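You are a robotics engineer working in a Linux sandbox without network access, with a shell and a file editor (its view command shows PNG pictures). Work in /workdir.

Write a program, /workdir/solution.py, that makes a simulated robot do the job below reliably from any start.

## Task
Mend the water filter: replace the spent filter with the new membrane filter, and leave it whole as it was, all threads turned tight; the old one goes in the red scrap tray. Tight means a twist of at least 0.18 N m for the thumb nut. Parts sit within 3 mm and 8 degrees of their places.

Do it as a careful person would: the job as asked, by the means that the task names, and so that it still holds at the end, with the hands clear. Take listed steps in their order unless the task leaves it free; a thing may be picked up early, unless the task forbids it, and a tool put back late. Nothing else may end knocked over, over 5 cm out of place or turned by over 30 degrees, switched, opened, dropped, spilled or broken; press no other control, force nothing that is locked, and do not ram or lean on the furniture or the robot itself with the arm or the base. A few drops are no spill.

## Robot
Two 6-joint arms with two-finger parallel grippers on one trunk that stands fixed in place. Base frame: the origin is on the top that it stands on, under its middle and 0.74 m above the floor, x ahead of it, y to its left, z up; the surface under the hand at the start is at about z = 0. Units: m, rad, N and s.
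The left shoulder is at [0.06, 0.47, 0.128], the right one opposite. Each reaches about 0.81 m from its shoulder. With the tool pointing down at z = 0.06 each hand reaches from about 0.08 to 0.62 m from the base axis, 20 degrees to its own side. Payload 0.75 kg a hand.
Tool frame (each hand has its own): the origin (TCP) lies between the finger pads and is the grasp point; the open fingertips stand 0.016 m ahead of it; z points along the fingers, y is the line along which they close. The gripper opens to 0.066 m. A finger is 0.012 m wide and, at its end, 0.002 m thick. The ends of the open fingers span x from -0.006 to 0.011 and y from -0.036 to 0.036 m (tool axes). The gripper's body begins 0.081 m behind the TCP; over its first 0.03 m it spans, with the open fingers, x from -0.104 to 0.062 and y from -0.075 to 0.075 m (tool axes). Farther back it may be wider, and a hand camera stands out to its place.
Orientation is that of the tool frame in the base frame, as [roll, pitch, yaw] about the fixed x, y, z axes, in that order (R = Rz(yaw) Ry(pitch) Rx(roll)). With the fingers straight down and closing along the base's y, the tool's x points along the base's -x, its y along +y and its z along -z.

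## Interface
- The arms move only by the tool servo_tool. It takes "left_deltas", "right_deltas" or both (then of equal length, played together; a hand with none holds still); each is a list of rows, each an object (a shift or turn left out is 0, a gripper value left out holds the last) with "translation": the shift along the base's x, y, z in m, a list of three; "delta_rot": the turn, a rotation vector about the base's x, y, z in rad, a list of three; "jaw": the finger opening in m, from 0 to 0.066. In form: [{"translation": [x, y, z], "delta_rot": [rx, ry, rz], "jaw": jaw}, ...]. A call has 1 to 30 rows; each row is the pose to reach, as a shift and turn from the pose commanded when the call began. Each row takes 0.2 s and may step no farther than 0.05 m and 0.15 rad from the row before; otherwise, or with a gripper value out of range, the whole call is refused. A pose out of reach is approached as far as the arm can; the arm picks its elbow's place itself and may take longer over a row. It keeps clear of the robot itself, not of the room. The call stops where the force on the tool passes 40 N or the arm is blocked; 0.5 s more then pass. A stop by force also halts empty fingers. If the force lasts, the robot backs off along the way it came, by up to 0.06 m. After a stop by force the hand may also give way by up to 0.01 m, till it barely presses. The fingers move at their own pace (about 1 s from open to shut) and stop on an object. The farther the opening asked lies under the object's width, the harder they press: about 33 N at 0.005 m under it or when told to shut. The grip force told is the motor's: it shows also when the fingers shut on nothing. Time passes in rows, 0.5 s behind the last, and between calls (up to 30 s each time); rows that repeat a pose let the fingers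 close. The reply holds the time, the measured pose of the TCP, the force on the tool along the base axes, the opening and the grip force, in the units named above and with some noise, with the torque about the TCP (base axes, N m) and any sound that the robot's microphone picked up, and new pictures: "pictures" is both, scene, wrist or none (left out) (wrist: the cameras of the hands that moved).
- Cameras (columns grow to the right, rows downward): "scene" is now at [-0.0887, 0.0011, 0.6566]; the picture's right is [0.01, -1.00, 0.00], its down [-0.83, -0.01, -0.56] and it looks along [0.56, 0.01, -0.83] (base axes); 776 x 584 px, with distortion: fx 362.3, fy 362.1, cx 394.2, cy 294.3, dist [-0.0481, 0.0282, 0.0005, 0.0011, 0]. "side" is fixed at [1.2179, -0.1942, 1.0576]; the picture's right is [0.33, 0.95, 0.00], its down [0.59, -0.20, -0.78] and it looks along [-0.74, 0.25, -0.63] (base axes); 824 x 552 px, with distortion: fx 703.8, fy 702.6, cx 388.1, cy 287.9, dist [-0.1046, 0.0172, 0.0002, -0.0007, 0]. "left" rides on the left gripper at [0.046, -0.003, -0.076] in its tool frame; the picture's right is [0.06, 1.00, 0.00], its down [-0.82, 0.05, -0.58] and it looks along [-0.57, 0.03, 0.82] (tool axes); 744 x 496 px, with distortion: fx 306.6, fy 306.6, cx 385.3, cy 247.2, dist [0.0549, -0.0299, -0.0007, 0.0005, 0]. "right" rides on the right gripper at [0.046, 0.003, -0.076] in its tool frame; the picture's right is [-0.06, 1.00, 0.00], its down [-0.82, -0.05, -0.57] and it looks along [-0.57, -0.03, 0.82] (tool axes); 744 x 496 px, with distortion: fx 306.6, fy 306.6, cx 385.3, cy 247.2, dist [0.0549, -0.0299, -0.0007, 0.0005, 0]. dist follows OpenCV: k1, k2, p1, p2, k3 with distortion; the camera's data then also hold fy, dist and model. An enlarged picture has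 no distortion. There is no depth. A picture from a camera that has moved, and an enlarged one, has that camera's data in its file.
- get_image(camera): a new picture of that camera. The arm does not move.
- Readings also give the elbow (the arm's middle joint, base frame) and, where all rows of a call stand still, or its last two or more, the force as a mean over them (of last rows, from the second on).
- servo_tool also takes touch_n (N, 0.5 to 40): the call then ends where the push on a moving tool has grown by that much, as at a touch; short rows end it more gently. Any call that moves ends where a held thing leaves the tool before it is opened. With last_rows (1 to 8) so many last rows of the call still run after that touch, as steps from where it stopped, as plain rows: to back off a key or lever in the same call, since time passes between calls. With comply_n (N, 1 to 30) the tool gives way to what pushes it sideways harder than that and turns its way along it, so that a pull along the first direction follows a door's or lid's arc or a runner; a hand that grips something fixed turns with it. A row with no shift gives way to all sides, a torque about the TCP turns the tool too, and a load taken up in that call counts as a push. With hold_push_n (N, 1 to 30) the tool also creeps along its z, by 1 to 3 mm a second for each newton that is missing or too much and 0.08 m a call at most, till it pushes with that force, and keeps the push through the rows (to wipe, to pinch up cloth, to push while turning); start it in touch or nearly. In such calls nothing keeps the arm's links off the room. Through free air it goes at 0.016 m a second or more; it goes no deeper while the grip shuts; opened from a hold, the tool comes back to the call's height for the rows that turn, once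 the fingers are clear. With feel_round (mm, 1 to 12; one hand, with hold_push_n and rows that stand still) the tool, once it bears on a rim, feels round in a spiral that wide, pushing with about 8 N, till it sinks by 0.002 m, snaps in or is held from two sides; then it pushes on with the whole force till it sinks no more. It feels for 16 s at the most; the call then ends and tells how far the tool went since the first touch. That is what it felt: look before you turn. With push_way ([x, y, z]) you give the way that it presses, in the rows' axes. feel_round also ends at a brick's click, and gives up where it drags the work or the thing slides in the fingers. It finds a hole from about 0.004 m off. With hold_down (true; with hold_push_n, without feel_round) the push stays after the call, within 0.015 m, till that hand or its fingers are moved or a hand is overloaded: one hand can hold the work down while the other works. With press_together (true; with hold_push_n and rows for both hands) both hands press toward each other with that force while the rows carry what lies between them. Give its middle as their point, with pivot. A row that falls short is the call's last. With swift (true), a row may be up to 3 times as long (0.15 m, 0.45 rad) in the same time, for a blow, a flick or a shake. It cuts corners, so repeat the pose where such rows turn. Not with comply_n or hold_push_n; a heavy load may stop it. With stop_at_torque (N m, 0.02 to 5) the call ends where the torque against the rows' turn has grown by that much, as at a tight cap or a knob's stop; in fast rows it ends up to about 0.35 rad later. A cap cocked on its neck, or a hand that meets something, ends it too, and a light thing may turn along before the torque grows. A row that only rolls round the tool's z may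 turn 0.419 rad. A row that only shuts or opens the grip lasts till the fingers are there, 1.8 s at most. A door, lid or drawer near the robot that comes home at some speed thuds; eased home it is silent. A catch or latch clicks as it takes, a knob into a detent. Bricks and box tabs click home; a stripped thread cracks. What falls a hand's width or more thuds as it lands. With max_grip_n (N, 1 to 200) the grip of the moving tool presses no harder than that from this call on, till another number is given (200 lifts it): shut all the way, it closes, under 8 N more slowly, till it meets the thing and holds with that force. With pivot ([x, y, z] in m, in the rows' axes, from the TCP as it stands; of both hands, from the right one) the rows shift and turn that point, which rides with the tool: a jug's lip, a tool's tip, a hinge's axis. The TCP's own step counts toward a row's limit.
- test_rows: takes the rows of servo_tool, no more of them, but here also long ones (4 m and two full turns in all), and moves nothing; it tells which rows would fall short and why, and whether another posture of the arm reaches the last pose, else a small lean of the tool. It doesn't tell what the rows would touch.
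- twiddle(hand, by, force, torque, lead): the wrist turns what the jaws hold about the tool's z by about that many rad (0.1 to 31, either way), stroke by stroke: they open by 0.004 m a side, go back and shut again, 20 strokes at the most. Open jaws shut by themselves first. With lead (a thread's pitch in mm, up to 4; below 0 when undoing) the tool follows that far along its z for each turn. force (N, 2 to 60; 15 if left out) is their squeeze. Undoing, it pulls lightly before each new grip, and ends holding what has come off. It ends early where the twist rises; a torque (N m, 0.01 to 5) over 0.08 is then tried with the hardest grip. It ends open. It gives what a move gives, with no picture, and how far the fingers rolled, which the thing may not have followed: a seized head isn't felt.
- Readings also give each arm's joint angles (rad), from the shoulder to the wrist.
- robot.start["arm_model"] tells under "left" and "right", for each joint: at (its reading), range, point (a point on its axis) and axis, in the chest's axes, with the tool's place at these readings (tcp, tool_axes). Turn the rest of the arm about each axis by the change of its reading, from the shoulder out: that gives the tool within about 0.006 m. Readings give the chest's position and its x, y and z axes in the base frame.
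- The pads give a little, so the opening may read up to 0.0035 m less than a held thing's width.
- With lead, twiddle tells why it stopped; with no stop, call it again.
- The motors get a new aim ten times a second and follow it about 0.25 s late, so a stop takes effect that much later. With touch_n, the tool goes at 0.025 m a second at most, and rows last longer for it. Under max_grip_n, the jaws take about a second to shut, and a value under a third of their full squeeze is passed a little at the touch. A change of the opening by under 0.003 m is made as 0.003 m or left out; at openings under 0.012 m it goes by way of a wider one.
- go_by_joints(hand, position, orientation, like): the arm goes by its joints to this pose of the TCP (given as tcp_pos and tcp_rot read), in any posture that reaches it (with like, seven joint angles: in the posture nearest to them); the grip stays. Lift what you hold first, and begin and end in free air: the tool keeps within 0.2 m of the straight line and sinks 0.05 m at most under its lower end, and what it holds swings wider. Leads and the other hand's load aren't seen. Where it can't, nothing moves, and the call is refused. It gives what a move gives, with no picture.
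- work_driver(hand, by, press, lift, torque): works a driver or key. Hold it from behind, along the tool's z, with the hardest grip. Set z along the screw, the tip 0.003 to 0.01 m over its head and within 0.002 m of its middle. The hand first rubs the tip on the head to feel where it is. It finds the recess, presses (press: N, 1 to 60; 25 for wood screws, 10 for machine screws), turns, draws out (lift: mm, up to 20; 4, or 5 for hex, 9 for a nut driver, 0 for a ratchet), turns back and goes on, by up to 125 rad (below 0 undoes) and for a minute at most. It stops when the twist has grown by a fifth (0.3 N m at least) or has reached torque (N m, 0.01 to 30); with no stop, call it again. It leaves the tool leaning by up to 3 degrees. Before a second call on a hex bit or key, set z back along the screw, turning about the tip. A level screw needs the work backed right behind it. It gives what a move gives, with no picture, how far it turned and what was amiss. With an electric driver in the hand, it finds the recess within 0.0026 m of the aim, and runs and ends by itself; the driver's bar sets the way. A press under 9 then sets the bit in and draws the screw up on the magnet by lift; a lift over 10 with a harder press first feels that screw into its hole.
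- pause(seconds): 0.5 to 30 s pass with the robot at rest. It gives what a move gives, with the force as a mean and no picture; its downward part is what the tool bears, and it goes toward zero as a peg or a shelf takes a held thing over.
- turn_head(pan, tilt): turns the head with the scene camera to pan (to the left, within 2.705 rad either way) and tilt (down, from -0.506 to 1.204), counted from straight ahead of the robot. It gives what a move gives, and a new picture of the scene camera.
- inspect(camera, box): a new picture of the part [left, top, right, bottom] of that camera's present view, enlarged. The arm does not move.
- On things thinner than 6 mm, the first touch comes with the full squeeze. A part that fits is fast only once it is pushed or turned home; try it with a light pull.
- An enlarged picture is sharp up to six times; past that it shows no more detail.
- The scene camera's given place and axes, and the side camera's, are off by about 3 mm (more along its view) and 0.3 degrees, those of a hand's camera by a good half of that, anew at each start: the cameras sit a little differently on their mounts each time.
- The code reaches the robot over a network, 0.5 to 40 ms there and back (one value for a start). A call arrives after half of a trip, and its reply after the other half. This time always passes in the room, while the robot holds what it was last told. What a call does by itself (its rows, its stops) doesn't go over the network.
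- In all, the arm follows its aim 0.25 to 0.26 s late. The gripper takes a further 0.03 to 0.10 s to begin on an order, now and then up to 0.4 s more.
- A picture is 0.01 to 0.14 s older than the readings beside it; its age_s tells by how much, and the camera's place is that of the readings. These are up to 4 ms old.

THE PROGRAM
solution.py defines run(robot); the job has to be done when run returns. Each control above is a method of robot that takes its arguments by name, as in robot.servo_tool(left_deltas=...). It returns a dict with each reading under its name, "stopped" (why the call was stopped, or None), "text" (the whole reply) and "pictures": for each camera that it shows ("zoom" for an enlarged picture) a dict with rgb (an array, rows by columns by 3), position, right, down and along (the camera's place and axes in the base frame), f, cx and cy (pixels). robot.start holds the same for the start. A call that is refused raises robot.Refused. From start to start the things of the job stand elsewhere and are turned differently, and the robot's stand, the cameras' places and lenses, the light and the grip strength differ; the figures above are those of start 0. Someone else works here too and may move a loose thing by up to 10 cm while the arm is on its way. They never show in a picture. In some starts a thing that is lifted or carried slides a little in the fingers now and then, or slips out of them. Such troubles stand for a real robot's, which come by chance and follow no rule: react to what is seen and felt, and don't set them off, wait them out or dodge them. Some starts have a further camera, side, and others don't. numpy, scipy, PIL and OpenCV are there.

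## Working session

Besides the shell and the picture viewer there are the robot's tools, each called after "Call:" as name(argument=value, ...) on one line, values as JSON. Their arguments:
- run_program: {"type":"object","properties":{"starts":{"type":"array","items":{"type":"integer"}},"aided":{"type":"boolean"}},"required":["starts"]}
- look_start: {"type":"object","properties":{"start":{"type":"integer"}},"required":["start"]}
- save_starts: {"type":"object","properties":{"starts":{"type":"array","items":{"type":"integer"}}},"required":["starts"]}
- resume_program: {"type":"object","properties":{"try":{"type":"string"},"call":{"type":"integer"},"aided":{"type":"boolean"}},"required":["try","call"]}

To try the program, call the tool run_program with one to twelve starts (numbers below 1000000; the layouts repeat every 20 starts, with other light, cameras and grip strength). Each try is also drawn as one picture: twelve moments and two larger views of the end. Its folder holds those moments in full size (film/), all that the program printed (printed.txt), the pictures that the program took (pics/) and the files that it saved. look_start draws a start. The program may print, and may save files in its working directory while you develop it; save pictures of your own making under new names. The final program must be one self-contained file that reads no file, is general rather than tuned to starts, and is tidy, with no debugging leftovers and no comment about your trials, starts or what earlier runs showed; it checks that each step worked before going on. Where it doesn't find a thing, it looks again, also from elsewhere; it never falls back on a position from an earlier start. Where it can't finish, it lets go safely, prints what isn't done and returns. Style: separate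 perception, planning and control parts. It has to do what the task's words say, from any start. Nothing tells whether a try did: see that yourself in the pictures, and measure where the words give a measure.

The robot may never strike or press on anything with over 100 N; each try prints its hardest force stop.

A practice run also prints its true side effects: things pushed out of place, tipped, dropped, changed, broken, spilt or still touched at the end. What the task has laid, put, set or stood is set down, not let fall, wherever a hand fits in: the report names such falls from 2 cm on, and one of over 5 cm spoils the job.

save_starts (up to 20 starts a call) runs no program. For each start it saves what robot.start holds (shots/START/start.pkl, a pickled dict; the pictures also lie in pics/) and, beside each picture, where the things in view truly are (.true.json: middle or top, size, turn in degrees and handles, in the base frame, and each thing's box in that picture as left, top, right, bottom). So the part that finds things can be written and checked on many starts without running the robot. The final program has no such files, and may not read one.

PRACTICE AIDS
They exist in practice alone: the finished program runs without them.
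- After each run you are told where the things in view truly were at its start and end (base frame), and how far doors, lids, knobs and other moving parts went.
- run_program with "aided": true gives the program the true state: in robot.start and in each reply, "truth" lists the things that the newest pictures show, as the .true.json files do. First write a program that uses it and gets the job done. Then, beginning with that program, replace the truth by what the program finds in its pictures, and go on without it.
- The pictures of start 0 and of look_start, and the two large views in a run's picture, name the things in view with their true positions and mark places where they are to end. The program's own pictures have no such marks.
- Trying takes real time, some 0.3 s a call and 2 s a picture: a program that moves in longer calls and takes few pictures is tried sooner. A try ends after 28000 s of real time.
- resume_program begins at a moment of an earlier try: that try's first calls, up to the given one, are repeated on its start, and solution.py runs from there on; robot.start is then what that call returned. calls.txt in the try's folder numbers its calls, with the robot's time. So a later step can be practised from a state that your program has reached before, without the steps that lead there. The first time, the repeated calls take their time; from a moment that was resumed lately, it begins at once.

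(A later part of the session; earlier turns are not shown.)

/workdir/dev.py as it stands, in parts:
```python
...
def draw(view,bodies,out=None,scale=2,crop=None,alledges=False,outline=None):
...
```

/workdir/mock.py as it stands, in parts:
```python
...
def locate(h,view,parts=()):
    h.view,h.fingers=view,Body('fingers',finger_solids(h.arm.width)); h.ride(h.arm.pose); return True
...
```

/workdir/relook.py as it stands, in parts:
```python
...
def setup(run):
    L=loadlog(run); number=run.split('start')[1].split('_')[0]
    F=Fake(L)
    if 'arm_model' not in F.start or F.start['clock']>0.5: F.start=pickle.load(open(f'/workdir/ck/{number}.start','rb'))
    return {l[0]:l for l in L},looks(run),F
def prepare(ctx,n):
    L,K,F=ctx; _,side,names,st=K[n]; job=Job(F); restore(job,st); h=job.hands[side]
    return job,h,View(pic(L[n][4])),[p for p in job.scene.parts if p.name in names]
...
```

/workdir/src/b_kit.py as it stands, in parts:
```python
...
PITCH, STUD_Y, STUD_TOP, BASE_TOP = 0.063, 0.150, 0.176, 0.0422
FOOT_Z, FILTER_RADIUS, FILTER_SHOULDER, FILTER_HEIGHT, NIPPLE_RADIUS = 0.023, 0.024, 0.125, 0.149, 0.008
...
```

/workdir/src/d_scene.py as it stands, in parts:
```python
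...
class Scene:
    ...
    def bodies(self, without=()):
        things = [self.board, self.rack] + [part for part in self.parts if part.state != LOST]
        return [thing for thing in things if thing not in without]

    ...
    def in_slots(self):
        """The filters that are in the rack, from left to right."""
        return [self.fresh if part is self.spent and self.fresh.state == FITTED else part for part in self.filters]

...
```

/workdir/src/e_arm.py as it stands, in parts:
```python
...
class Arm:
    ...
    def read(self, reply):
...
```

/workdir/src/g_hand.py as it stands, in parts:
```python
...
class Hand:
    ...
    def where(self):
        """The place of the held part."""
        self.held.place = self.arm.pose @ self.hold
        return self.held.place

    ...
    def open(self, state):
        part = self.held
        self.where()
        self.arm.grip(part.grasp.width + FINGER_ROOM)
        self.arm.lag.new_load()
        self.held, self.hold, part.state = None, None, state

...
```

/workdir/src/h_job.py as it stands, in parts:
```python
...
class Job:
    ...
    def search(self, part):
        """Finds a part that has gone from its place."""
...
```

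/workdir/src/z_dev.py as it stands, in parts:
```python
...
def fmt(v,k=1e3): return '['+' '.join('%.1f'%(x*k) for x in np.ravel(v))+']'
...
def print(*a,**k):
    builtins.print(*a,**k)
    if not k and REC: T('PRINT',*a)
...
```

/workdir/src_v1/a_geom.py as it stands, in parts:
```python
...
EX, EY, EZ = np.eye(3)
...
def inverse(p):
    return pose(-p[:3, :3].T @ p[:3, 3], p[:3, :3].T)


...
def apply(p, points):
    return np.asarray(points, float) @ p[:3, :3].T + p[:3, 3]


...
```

```bash
cd /workdir && for s in 21 23 24 27 28 31 36 37; do echo "#### $s"; awk '/===== 8 /,/===== 9 /' runs/009_start$s/trace.txt | grep -v "^#[0-9]* t[0-9]* r look" | awk 'NR>8' | cut -c1-150 | head -22; done
```

```text
#### 21
#335 t468 r go [0.4 2.9 214.7] miss [-0.3 -1.1 3.6][0.3 -0.2 -0.5] q [ 1.15  0.68  0.6  -0.06  1.91 -0.45] lean 1
#337 t469 r move [0.7 1.3 195.6] miss [-0.8 -0.1 1.5][0.1 0.0 -0.0]
#343 t474 r settle [-1.0 -0.0 1.1][0.1 -0.0 0.2] -> [0.1 0.9 -0.1][-0.1 -0.2 0.0]
#344 t475 r push -3.0 moved [-0.1 0.1 -3.9][-0.3 0.3 0.1] [-0.2 0.5 193.1] F [1.1 2.5 6.1] w 0.0375
#345 t476 r push -3.0 moved [-0.1 0.6 -6.9][-0.6 0.3 0.1] [-0.3 1.1 186.2] F [1.1 3.5 2.4] w 0.0375
#346 t477 r move [-1.5 1.0 172.1] miss [1.0 -0.2 5.2][0.5 -0.5 0.1]
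#347 t478 r move [-1.3 0.8 165.2] miss [0.8 0.1 1.9][0.3 -0.3 -0.0]
#348 t479 r push -3.0 moved [0.1 -0.1 0.1][0.1 -0.1 0.0] [-1.2 0.6 165.3] F [-0.7 -4.   8.3] w 0.0375
#349 t480 r push -5.0 moved [0.1 -0.1 0.1][-0.0 -0.0 -0.0] [-1.1 0.5 165.4] F [ 2.3  3.2 14.3] w 0.0375
#350 t481 r push -8.0 moved [0.0 -0.0 -0.0][0.0 0.0 0.0] [-1.1 0.5 165.4] F [ 3.8  9.5 23. ] w 0.0375
#353 t483 r grip (0.0531,) moved [-0.0 0.2 -0.2][0.0 -0.0 0.1] w 0.0535
#354 t485 r move [-0.1 0.9 212.1] miss [0.3 0.3 -1.9][0.1 0.1 -0.4]
#357 t486 checkpoint 9
#357 t486 ===== 9 put the right thumb nut on
#### 23
#346 t481 r go [-0.1 0.8 217.0] miss [-0.1 0.8 2.6][0.6 -0.5 0.2] q [ 1.06  0.66  0.6   0.03  1.79 -0.43] lean 4
#348 t482 r move [-0.1 1.1 198.9] miss [-0.3 -0.0 -0.2][-0.0 0.1 -0.1]
#349 t482 r settle [-0.3 0.1 -0.1][0.1 0.2 -0.1] -> [-0.3 0.1 -0.1][0.1 0.2 -0.1]
#350 t484 r push -3.0 moved [0.5 0.6 -4.0][-0.4 0.1 0.0] [0.3 1.6 194.6] F [ -8.8 -18.4  -6.4] w 0.0377
#351 t485 r push -3.0 moved [0.0 0.0 0.0][-0.0 0.0 -0.0] [0.4 1.6 194.7] F [ 3.1  5.7 15.7] w 0.0374
#352 t486 r push -4.5 moved [-0.0 0.1 -0.1][-0.1 0.1 0.0] [0.4 1.7 194.6] F [-10.4 -17.8  -0.4] w 0.0377
#352 t486    MISSED [0.5 -0.1 27.9][-0.5 0.0 0.1]
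#353 t487 r move [0.4 1.6 197.7] miss [-1.0 -0.4 0.9][0.0 0.2 0.2]
#359 t492 r settle [-1.1 -0.4 0.8][-0.5 0.3 0.2] -> [-0.4 0.0 -1.0][-0.1 0.3 0.0]
#360 t493 r push -3.0 moved [-0.2 0.9 -5.5][-0.3 0.3 -0.1] [-0.4 2.2 193.9] F [3.2 4.6 4.7] w 0.0377
#361 t494 r push -3.0 moved [-0.1 0.7 -4.4][-0.2 0.3 -0.0] [-0.5 2.9 189.4] F [-4.1 -7.3 -0.5] w 0.0377
#362 t495 r move [-1.3 2.5 182.1] miss [0.7 0.3 -1.6][0.1 -0.0 -0.1]
#363 t496 r move [-1.5 2.2 180.7] miss [0.9 0.5 -7.6][-0.6 0.3 -0.1]
#364 t497 r push -3.0 moved [-0.0 0.3 -8.8][-0.9 0.4 0.1] [-1.6 2.5 171.9] F [ -8.8 -16.4  -7.1] w 0.0377
#365 t498 r push -3.0 moved [0.1 0.2 -4.7][-0.3 0.1 0.0] [-1.4 2.8 167.2] F [0.2 0.9 2.9] w 0.0377
#366 t500 r push -3.0 moved [-0.0 -0.0 -0.4][0.0 0.1 0.0] [-1.5 2.8 166.8] F [0.  0.2 8. ] w 0.0374
#367 t501 r push -5.0 moved [0.0 0.0 0.0][-0.0 -0.1 -0.0] [-1.4 2.8 166.8] F [-4.3 -6.4  7.5] w 0.0374
#368 t502 r push -8.0 moved [-0.1 0.1 -0.1][-0.1 -0.1 -0.0] [-1.6 2.8 166.7] F [-2.4 -3.5 15.3] w 0.0374
#371 t504 r grip (0.0531,) moved [0.4 0.2 0.4][0.2 -0.0 -0.0] w 0.0536
#372 t505 r move [0.8 2.5 214.6] miss [0.4 0.2 -2.5][-0.5 0.4 -0.1]
#375 t506 checkpoint 9
#375 t506 ===== 9 put the right thumb nut on
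#### 24
#330 t461 r go [0.3 0.9 215.6] miss [-0.4 1.0 2.6][0.1 0.2 -0.4] q [ 1.04  0.51  0.89 -0.07  1.74 -0.58] lean 1
#332 t462 r move [-0.4 2.0 195.6] miss [-0.0 -0.7 1.4][0.4 -0.3 -0.2]
#338 t467 r settle [0.1 -0.5 1.1][0.6 -0.3 -0.0] -> [-0.1 -0.8 1.4][0.3 0.0 -0.1]
#339 t468 r push -3.0 moved [0.8 -0.2 -1.9][-0.2 0.1 -0.0] [0.7 1.9 193.5] F [-4.5 -8.3  6.3] w 0.0376
#340 t469 r push -3.0 moved [0.0 0.0 0.0][-0.0 0.0 0.0] [0.7 1.9 193.5] F [-4.5 -7.3  9.9] w 0.0376
#341 t470 r push -4.5 moved [0.1 0.1 0.0][0.0 0.1 0.0] [0.8 2.0 193.5] F [ -7.6 -12.2   9.9] w 0.0376
#341 t470    MISSED [0.7 0.1 28.5][-0.5 0.2 0.1]
#342 t471 r move [0.6 2.1 193.5] miss [-1.1 -0.8 3.3][0.5 -0.2 -0.1]
#346 t474 r settle [-1.0 -0.7 3.2][0.1 -0.3 0.1] -> [-0.4 -0.4 -0.5][0.1 -0.2 -0.1]
#347 t475 r push -3.0 moved [0.3 1.1 -6.1][-0.5 0.3 -0.2] [0.2 2.9 191.2] F [-0.1  1.   3.9] w 0.0376
#348 t476 r push -3.0 moved [-0.2 0.3 -5.2][-0.6 0.4 -0.0] [0.1 3.3 186.0] F [-1.7 -3.6  4.9] w 0.0376
#349 t477 r move [0.1 2.6 180.0] miss [-0.3 0.4 -3.0][-0.1 0.1 -0.1]
#350 t478 r move [0.1 2.5 179.9] miss [-0.3 0.5 -9.0][-0.5 0.5 -0.0]
#351 t479 r push -3.0 moved [0.0 0.0 -0.0][-0.0 -0.0 0.0] [0.1 2.5 179.9] F [-2.  -4.4 12.3] w 0.0376
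#352 t480 r push -5.0 moved [0.1 0.1 0.0][-0.3 0.3 0.0] [0.2 2.6 180.0] F [-10.2 -16.6   6. ] w 0.0376
#353 t481 r push -8.0 moved [0.1 -0.0 -0.1][-0.1 0.1 0.0] [0.3 2.6 179.9] F [ -9.2 -16.7  12.3] w 0.0376
#354 t482 r push -3.0 moved [0.0 0.1 0.0][-0.1 -0.0 0.0] [0.3 2.7 179.9] F [-3.1 -6.7 10.2] w 0.0376
#355 t484 r push -5.0 moved [0.1 0.1 -0.1][-0.4 0.3 -0.1] [0.4 2.8 179.8] F [ -9.9 -16.5   7.8] w 0.0376
#356 t485 r push -8.0 moved [0.0 0.1 -0.1][-0.2 0.1 0.0] [0.4 2.9 179.7] F [-0.5 -0.4 21.2] w 0.0376
#358 t486 r move [1.6 2.8 192.1] miss [-0.8 -0.1 5.1][0.6 -0.3 0.1]
#359 t488 r move [2.7 3.8 211.7] miss [-1.9 -1.1 3.1][0.4 -0.0 0.0]
#360 t490 r move [1.7 4.0 228.9] miss [-0.9 -1.3 3.5][0.6 -0.3 -0.1]
#### 27
#325 t463 r go [1.0 0.1 213.7] miss [-1.1 0.8 4.7][0.7 -0.2 -0.2] q [ 1.05  0.67  0.61  0.02  1.79 -0.52] lean 4
#327 t464 r move [0.2 -0.6 196.8] miss [-0.5 0.9 0.4][0.3 0.3 0.0]
#330 t466 r settle [-0.5 1.0 0.4][0.3 0.4 0.0] -> [-0.2 -0.0 0.8][-0.0 0.3 0.0]
#331 t468 r push -3.0 moved [0.4 0.5 -7.0][-0.8 0.4 -0.2] [0.3 0.9 189.5] F [ -8.3 -14.2  -4.6] w 0.0377
#332 t469 r push -3.0 moved [-0.3 0.9 -6.4][-0.6 0.4 0.1] [0.0 1.8 183.1] F [-4.1 -6.6 -1.9] w 0.0377
#333 t470 r move [0.2 1.4 179.9] miss [-0.3 0.0 -5.7][-0.2 0.2 0.1]
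#334 t471 r push -3.0 moved [0.1 -0.0 -0.1][0.0 0.0 0.0] [0.3 1.4 179.8] F [-7.2 -9.4  3.3] w 0.0375
#335 t472 r push -5.0 moved [-0.0 0.1 -0.0][0.0 -0.0 0.0] [0.3 1.4 179.8] F [ 6.1 10.8 20.5] w 0.0375
#336 t473 r push -8.0 moved [0.0 0.0 -0.0][-0.1 0.0 0.0] [0.3 1.5 179.8] F [-3.4 -7.3 14.8] w 0.0377
#337 t474 r push -3.0 moved [0.1 0.1 -0.1][-0.3 0.2 0.0] [0.4 1.6 179.7] F [-0.5  0.   9.3] w 0.0375
#338 t475 r push -5.0 moved [-0.0 -0.1 -0.0][-0.1 -0.0 0.0] [0.4 1.5 179.7] F [-5.6 -9.4  7.9] w 0.0375
#339 t476 r push -8.0 moved [-0.1 0.0 0.0][0.1 -0.2 0.0] [0.3 1.6 179.7] F [ 9.1 15.2 25.6] w 0.0377
#341 t478 r move [0.3 1.6 194.8] miss [0.4 -0.3 2.6][0.2 -0.3 -0.1]
#342 t480 r move [1.1 1.8 214.4] miss [-0.4 -0.5 0.6][0.2 -0.1 -0.2]
#343 t481 r move [0.8 0.8 231.2] miss [-0.1 0.5 1.5][0.3 -0.0 -0.5]
#344 t481 PRINT While trying to put the clamp bar back: the clamp bar does not go home.
#346 t483 r grip (0,) moved [0.7 0.5 -0.9][0.1 -0.1 -0.1] w 0.0375
#347 t488 r go [-79.4 -365.1 300.9] miss [0.4 0.5 -0.9][0.0 0.5 -0.2] q [ 0.52 -0.48  1.78 -0.02  1.83  0.51] lean 1
#348 t488    recovered
#348 t488 PRINT While trying to put the clamp bar back: the right hand has no free way to [ 0.317 -0.003  0.218].
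#350 t492 r grip (0,) moved [-0.3 -0.4 -0.4][-0.1 0.1 -0.1] w 0.0375
#351 t492    recovered
#### 28
#343 t481 r go [-0.4 1.8 215.1] miss [0.3 -0.7 3.5][0.4 -0.3 -0.2] q [ 1.08  0.64  0.64 -0.01  1.73 -0.45] lean 5
#345 t483 r move [-0.5 1.2 198.5] miss [0.1 -0.5 -1.1][0.1 -0.1 0.1]
#351 t488 r settle [0.5 -0.4 -0.8][0.2 -0.2 0.2] -> [1.1 -0.5 4.1][0.4 -0.2 -0.0]
#352 t489 r push -3.0 moved [0.1 0.2 -10.2][-1.0 0.5 -0.0] [-1.2 1.5 183.0] F [ 0.  -0.7  1. ] w 0.0374
#353 t490 r move [-2.2 -0.1 171.4] miss [0.7 1.2 2.6][0.2 -0.0 -0.1]
#354 t491 r push -3.0 moved [-0.4 -0.0 -5.5][-0.4 0.3 -0.0] [-2.6 -0.1 165.9] F [-4.6 -7.3  3.1] w 0.0374
#355 t492 r push -3.0 moved [-0.1 0.0 -0.0][0.2 -0.1 0.1] [-2.7 -0.1 165.9] F [-2.5 -5.3  8.1] w 0.0374
#356 t493 r push -5.0 moved [0.0 0.1 -0.0][0.1 -0.1 -0.0] [-2.7 -0.0 165.9] F [ 0.1  0.6 14.2] w 0.0374
#357 t494 r push -8.0 moved [-0.1 -0.1 -0.0][0.1 -0.1 -0.0] [-2.8 -0.1 165.8] F [ 1.5  1.6 18. ] w 0.0374
#360 t496 r grip (0.0531,) moved [-1.0 -1.3 -0.4][0.4 -0.3 0.1] w 0.0536
#361 t497 r move [-1.8 -1.6 210.6] miss [0.3 0.7 -0.2][-0.1 -0.0 -0.1]
#364 t499 checkpoint 9
#364 t499 ===== 9 put the right thumb nut on
#### 31
#315 t451 r go [-2.1 2.1 217.8] miss [2.1 -0.1 1.0][-0.1 -0.2 -0.1] q [ 1.13  0.61  0.69  0.05  1.85 -0.39] lean 1
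#317 t452 r move [-0.1 1.9 195.2] miss [-0.1 -0.5 2.9][0.4 -0.2 -0.1]
#319 t453 r settle [0.1 -0.2 2.6][0.5 -0.1 -0.0] -> [0.3 0.3 -1.2][0.2 0.1 -0.0]
#320 t455 r push -3.0 moved [-0.2 0.7 -8.2][-0.8 0.3 0.1] [-0.7 1.9 190.8] F [-1.8 -5.3 -0.8] w 0.0376
#321 t456 r push -3.0 moved [0.3 0.7 -7.9][-0.7 0.4 0.1] [-0.4 2.6 182.9] F [-1.1 -4.2  0.5] w 0.0376
#322 t457 r move [-1.1 2.0 173.3] miss [0.5 0.1 0.6][0.2 -0.0 0.2]
#323 t458 r move [-1.2 1.9 168.0] miss [0.6 0.2 0.0][-0.0 -0.0 0.1]
#324 t459 r push -3.0 moved [-0.2 0.4 -1.3][-0.1 0.0 0.0] [-1.4 2.3 166.7] F [ 2.2  3.4 14.4] w 0.0376
#325 t460 r push -3.0 moved [-0.0 -0.0 -0.0][0.0 -0.0 0.0] [-1.4 2.3 166.7] F [ 4.2  8.8 18.1] w 0.0376
#326 t461 r push -5.0 moved [-0.1 0.1 -0.0][0.0 -0.0 0.0] [-1.5 2.4 166.7] F [-2.3 -5.1 13.2] w 0.0376
#327 t462 r push -8.0 moved [0.0 0.1 -0.1][-0.2 0.0 0.0] [-1.5 2.5 166.6] F [ -4.4 -11.1  17.9] w 0.0376
#330 t464 r grip (0.0531,) moved [0.3 1.0 4.1][0.4 -0.2 -0.1] w 0.0536
#331 t466 r move [0.5 2.7 214.9] miss [0.6 0.4 0.9][-0.1 0.2 0.2]
#334 t467 checkpoint 9
#334 t467 ===== 9 put the right thumb nut on
#### 36
#337 t484 r go [-2.1 1.2 216.6] miss [2.2 0.0 2.9][0.4 -0.2 -0.1] q [ 1.03  0.66  0.61  0.08  1.82 -0.51] lean 4
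#339 t486 r move [-0.7 0.6 194.2] miss [0.4 0.0 4.5][0.5 -0.3 0.1]
#342 t488 r settle [0.7 0.3 4.4][0.5 -0.3 0.0] -> [0.4 0.2 0.8][-0.0 -0.1 -0.1]
#343 t489 r push -3.0 moved [0.2 0.4 -6.9][-0.7 0.4 0.0] [-0.4 0.9 190.8] F [-0.8 -2.4 -0.3] w 0.0374
#344 t490 r push -3.0 moved [-0.1 0.5 -10.5][-1.2 0.7 0.0] [-0.5 1.5 180.3] F [-3.6 -4.4 -2.4] w 0.0374
#345 t491 r move [-0.9 1.0 171.6] miss [-0.0 -0.2 -0.3][0.2 -0.3 -0.3]
#346 t492 r push -3.0 moved [-0.3 -0.2 -4.9][-0.4 0.3 0.0] [-1.2 0.8 166.7] F [-3.8 -6.5  1.9] w 0.0374
#347 t494 r push -3.0 moved [0.0 -0.0 0.0][-0.0 -0.0 -0.0] [-1.2 0.8 166.7] F [-2.4 -3.5  7.1] w 0.0374
#348 t495 r push -5.0 moved [0.0 0.1 -0.1][-0.0 0.0 0.0] [-1.2 1.0 166.6] F [-10.  -16.3   5.2] w 0.0374
#349 t496 r push -8.0 moved [0.1 0.1 0.0][-0.0 -0.1 -0.0] [-1.1 1.1 166.6] F [ -8.9 -13.   11.2] w 0.0374
#352 t498 r grip (0.0531,) moved [0.3 1.1 5.2][0.4 -0.1 0.1] w 0.0536
#353 t500 r move [1.1 3.7 218.9] miss [-0.5 -1.5 -1.9][-0.3 0.1 0.3]
#356 t501 checkpoint 9
#356 t501 ===== 9 put the right thumb nut on
#### 37
#339 t479 r go [0.5 1.5 216.7] miss [-0.6 0.3 2.9][0.2 -0.2 0.3] q [ 1.01  0.66  0.6   0.11  1.82 -0.52] lean 5
#341 t480 r move [-0.1 0.9 195.9] miss [-0.4 0.3 2.5][0.4 -0.1 0.0]
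#347 t485 r settle [-0.1 0.4 2.5][0.4 -0.1 0.1] -> [-0.6 0.4 -1.3][-0.0 0.2 0.0]
#348 t486 r push -3.0 moved [-0.4 0.4 -5.5][-0.8 0.5 -0.1] [-0.1 1.3 194.1] F [-12.6 -20.2  -9.2] w 0.0376
#349 t487 r push -3.0 moved [0.0 -0.1 -7.9][-1.0 0.7 0.0] [-0.1 1.3 186.2] F [-13.  -21.3 -11. ] w 0.0376
#350 t488 r move [-0.4 0.8 181.1] miss [-0.0 -0.0 -3.8][-0.4 0.3 0.1]
#351 t489 r move [-0.6 0.8 180.9] miss [0.2 -0.1 -8.8][-0.8 0.5 0.2]
#352 t490 r push -3.0 moved [-0.0 -0.0 -0.0][-0.2 0.1 0.1] [-0.6 0.8 180.9] F [-11.7 -16.1  -4.1] w 0.0376
#353 t491 r push -5.0 moved [-0.0 -0.0 -0.0][-0.1 -0.0 -0.0] [-0.6 0.8 180.9] F [ -9.2 -14.1   2.8] w 0.0375
#354 t492 r push -8.0 moved [0.0 0.1 0.0][-0.1 0.0 -0.0] [-0.6 0.9 180.9] F [ -8.7 -13.7   6.8] w 0.0376
#355 t494 r push -3.0 moved [0.0 -0.1 0.0][-0.1 -0.1 -0.0] [-0.6 0.8 181.0] F [-6.6 -9.4  1.4] w 0.0376
#356 t495 r push -5.0 moved [-0.0 0.1 -0.0][-0.1 0.0 -0.0] [-0.6 0.9 180.9] F [ -6.1 -10.2   2.9] w 0.0375
#357 t496 r push -8.0 moved [0.0 0.0 -0.1][-0.1 0.0 -0.0] [-0.6 1.0 180.9] F [ -8.6 -12.4   5.8] w 0.0376
#359 t498 r move [0.4 1.2 199.1] miss [-0.2 0.2 -0.8][-0.0 0.1 0.0]
#360 t499 r move [0.1 0.7 217.0] miss [0.1 0.7 -1.0][0.1 -0.0 0.1]
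#361 t501 r move [-0.1 0.7 233.0] miss [0.3 0.8 0.6][-0.1 -0.1 0.1]
#362 t501 PRINT While trying to put the clamp bar back: the clamp bar does not go home.
#364 t502 r grip (0,) moved [0.3 -0.3 0.3][-0.1 -0.1 -0.1] w 0.0375
#365 t508 r go [-83.7 -368.1 302.0] miss [0.9 0.1 -2.0][-0.0 0.3 -0.1] q [ 0.45 -0.49  1.79  0.07  1.85  0.46] lean 0
#366 t508    recovered
#366 t508 PRINT While trying to put the clamp bar back: the right hand has no free way to [0.321 0.001 0.219].
#368 t511 r grip (0,) moved [-0.7 -0.3 -0.2][-0.1 0.1 0.0] w 0.0375
```

```bash
cd /workdir && cat > t30.py <<'EOF'
import sys
sys.argv=sys.argv[:1]
exec(open('relook.py').read().split("if __name__")[0])
import re
for run in ['009_start%d'%s for s in (20,21,23,24,26,27,28,31,36,37)]:
    ctx=setup(run); L,K,F=ctx
    tr=open(f'runs/{run}/trace.txt').read()
    a=int(re.search(r'#(\d+) t\d+ ===== 8 ',tr).group(1)); m=re.search(r'#(\d+) t\d+ (===== 9 |PRINT FAILED)',tr); b=int(m.group(1))
    pushes=[int(x) for x in re.findall(r'#(\d+) t\d+ r push',tr) if a<int(x)<b]
    print('##',run)
    job=None
    for n in range(a,b):
        if n in K and K[n][3]['right']['held'] and K[n][3]['parts']['clamp bar'][0][2,3]>0.14:
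            job,h,view,parts=prepare(ctx,n); h.locate(view,parts); last=None
            S=job.scene
        elif job and L[n][2]=='servo_tool' and 'right_deltas' in L[n][3]:
            before=h.where().copy(); h.arm.read(L[n][4]); P=h.where()
            if n in pushes and before[2,3]>0.170:
                f=lambda P:[apply(inverse(S.rack.place),apply(P,[0,y,0]))-(0,y,STUD_TOP) for y in (STUD_Y,-STUD_Y)]
                print(n,'L',fmt(f(before)[0]),'->',fmt(f(P)[0]),'  R',fmt(f(before)[1]),'->',fmt(f(P)[1]), 'nipples',[fmt((apply(inverse(S.rack.place),apply(p.place,EZ*FILTER_HEIGHT))-p.seat[:3,3])[:2]) for p in S.in_slots()] if n==pushes[0] else '')
EOF
export OMP_NUM_THREADS=1; python3 t30.py
```

```text
## 009_start20
345 L [-0.1 -2.3 4.0] -> [0.3 -1.8 -1.2]   R [-0.5 -2.3 5.2] -> [-0.1 -1.8 1.9] nipples ['[0.0 -0.0]', '[-0.0 -0.0]', '[-0.3 -0.4]', '[-0.0 0.0]']
346 L [0.3 -1.8 -1.2] -> [0.3 -1.9 -1.2]   R [-0.1 -1.8 1.9] -> [-0.1 -1.8 1.8] nipples 
347 L [0.3 -1.9 -1.2] -> [0.3 -1.9 -1.4]   R [-0.1 -1.8 1.8] -> [-0.1 -1.9 2.0] nipples 
352 L [0.0 -0.7 3.8] -> [0.8 -0.2 -7.3]   R [-0.3 -0.7 2.5] -> [-0.6 -0.2 -4.1] nipples 
## 009_start21
344 L [-0.2 -1.4 4.4] -> [-0.5 -1.4 -0.3]   R [-0.2 -1.4 3.7] -> [-0.2 -1.4 0.6] nipples ['[-0.0 -0.0]', '[-0.0 -0.0]', '[-0.7 -0.5]', '[-0.0 0.0]']
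345 L [-0.5 -1.4 -0.3] -> [-0.9 -1.0 -8.8]   R [-0.2 -1.4 0.6] -> [-0.1 -1.0 -4.6] nipples 
## 009_start23
350 L [-0.3 -0.6 3.9] -> [0.1 -0.2 -1.0]   R [0.4 -0.6 4.2] -> [0.8 -0.2 1.2] nipples ['[-0.0 -0.0]', '[0.0 -0.0]', '[-0.1 -0.4]', '[-0.0 0.0]']
351 L [0.1 -0.2 -1.0] -> [0.1 -0.1 -1.0]   R [0.8 -0.2 1.2] -> [0.8 -0.1 1.3] nipples 
352 L [0.1 -0.1 -1.0] -> [0.1 -0.1 -1.3]   R [0.8 -0.1 1.3] -> [0.8 -0.1 1.5] nipples 
360 L [0.1 -0.4 5.3] -> [0.1 0.4 -1.1]   R [-0.2 -0.4 4.6] -> [-0.9 0.4 -0.1] nipples 
361 L [0.1 0.4 -1.1] -> [0.0 1.0 -6.1]   R [-0.9 0.4 -0.1] -> [-1.1 1.0 -3.9] nipples 
## 009_start24
339 L [-0.4 0.3 1.8] -> [0.4 0.0 -0.5]   R [0.1 0.3 3.4] -> [0.9 0.0 2.0] nipples ['[0.0 -0.0]', '[0.0 -0.0]', '[-0.4 -0.4]', '[0.0 0.0]']
340 L [0.4 0.0 -0.5] -> [0.4 0.0 -0.5]   R [0.9 0.0 2.0] -> [0.9 0.0 2.0] nipples 
341 L [0.4 0.0 -0.5] -> [0.4 0.1 -0.5]   R [0.9 0.0 2.0] -> [1.0 0.1 2.0] nipples 
347 L [-0.2 0.0 4.4] -> [0.6 0.9 -3.0]   R [-0.1 0.0 4.7] -> [-0.5 1.0 0.0] nipples 
348 L [0.6 0.9 -3.0] -> [0.3 1.1 -9.8]   R [-0.5 1.0 0.0] -> [-0.7 1.2 -3.6] nipples 
375 L [-0.2 -0.8 3.3] -> [-0.5 0.1 -8.8]   R [0.4 -0.8 4.2] -> [0.2 0.2 -2.8] nipples 
## 009_start26
333 L [0.3 -0.8 3.1] -> [0.3 -0.6 -1.5]   R [-0.2 -0.8 4.8] -> [-0.4 -0.5 1.8] nipples ['[-0.0 -0.0]', '[0.0 -0.0]', '[-0.7 -0.5]', '[0.0 0.0]']
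334 L [0.3 -0.6 -1.5] -> [0.4 -0.1 -13.2]   R [-0.4 -0.5 1.8] -> [0.1 -0.0 -5.2] nipples 
## 009_start27
331 L [0.0 -0.5 3.3] -> [0.8 -0.2 -5.8]   R [-0.1 -0.5 3.2] -> [-0.2 -0.2 -1.7] nipples ['[-0.0 -0.0]', '[0.0 -0.0]', '[-0.6 -0.6]', '[0.0 0.0]']
332 L [0.8 -0.2 -5.8] -> [0.2 0.4 -13.7]   R [-0.2 -0.2 -1.7] -> [-0.3 0.5 -6.5] nipples 
## 009_start28
352 L [-1.3 0.0 -1.1] -> [-1.4 -0.2 -13.8]   R [-1.2 0.0 0.8] -> [-1.3 -0.1 -6.8] nipples ['[-0.0 -0.0]', '[0.0 -0.0]', '[-0.4 0.0]', '[0.0 0.0]']
## 009_start31
320 L [-0.6 -0.9 4.6] -> [-1.1 -0.4 -5.6]   R [-0.3 -0.8 5.7] -> [-0.4 -0.4 -0.3] nipples ['[0.0 -0.0]', '[-0.0 -0.0]', '[-0.3 0.0]', '[-0.0 0.0]']
321 L [-1.1 -0.4 -5.6] -> [-1.3 0.0 -15.3]   R [-0.4 -0.4 -0.3] -> [0.1 0.2 -6.5] nipples 
## 009_start36
343 L [-0.8 -0.6 3.2] -> [-0.8 -0.5 -5.6]   R [-0.4 -0.6 3.1] -> [-0.2 -0.5 -1.9] nipples ['[0.0 -0.0]', '[0.0 -0.0]', '[-0.6 0.7]', '[0.0 0.0]']
344 L [-0.8 -0.5 -5.6] -> [-1.3 -0.4 -19.2]   R [-0.2 -0.5 -1.9] -> [-0.4 -0.3 -9.3] nipples 
## 009_start37
348 L [0.4 -0.8 5.4] -> [0.0 -0.7 -2.1]   R [0.4 -0.8 5.1] -> [-0.4 -0.7 1.8] nipples ['[0.0 -0.0]', '[0.0 -0.0]', '[-0.6 -0.4]', '[-0.0 0.0]']
349 L [0.0 -0.7 -2.1] -> [-0.2 -1.1 -12.6]   R [-0.4 -0.7 1.8] -> [-0.5 -1.0 -3.5] nipples 
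```

```bash
cd /workdir && cat > t31.py <<'EOF'
import sys
args=sys.argv[1:]; sys.argv=sys.argv[:1]
exec(open('relook.py').read().split("if __name__")[0])
ctx=setup(args[0]); job,h,view,parts=prepare(ctx,int(args[1])); h.locate(view,parts)
draw(view,job.scene.bodies()+[h.fingers],'v/a.png',scale=2)
EOF
export OMP_NUM_THREADS=1; python3 t31.py 009_start27 328
```

```text
(no output)
```

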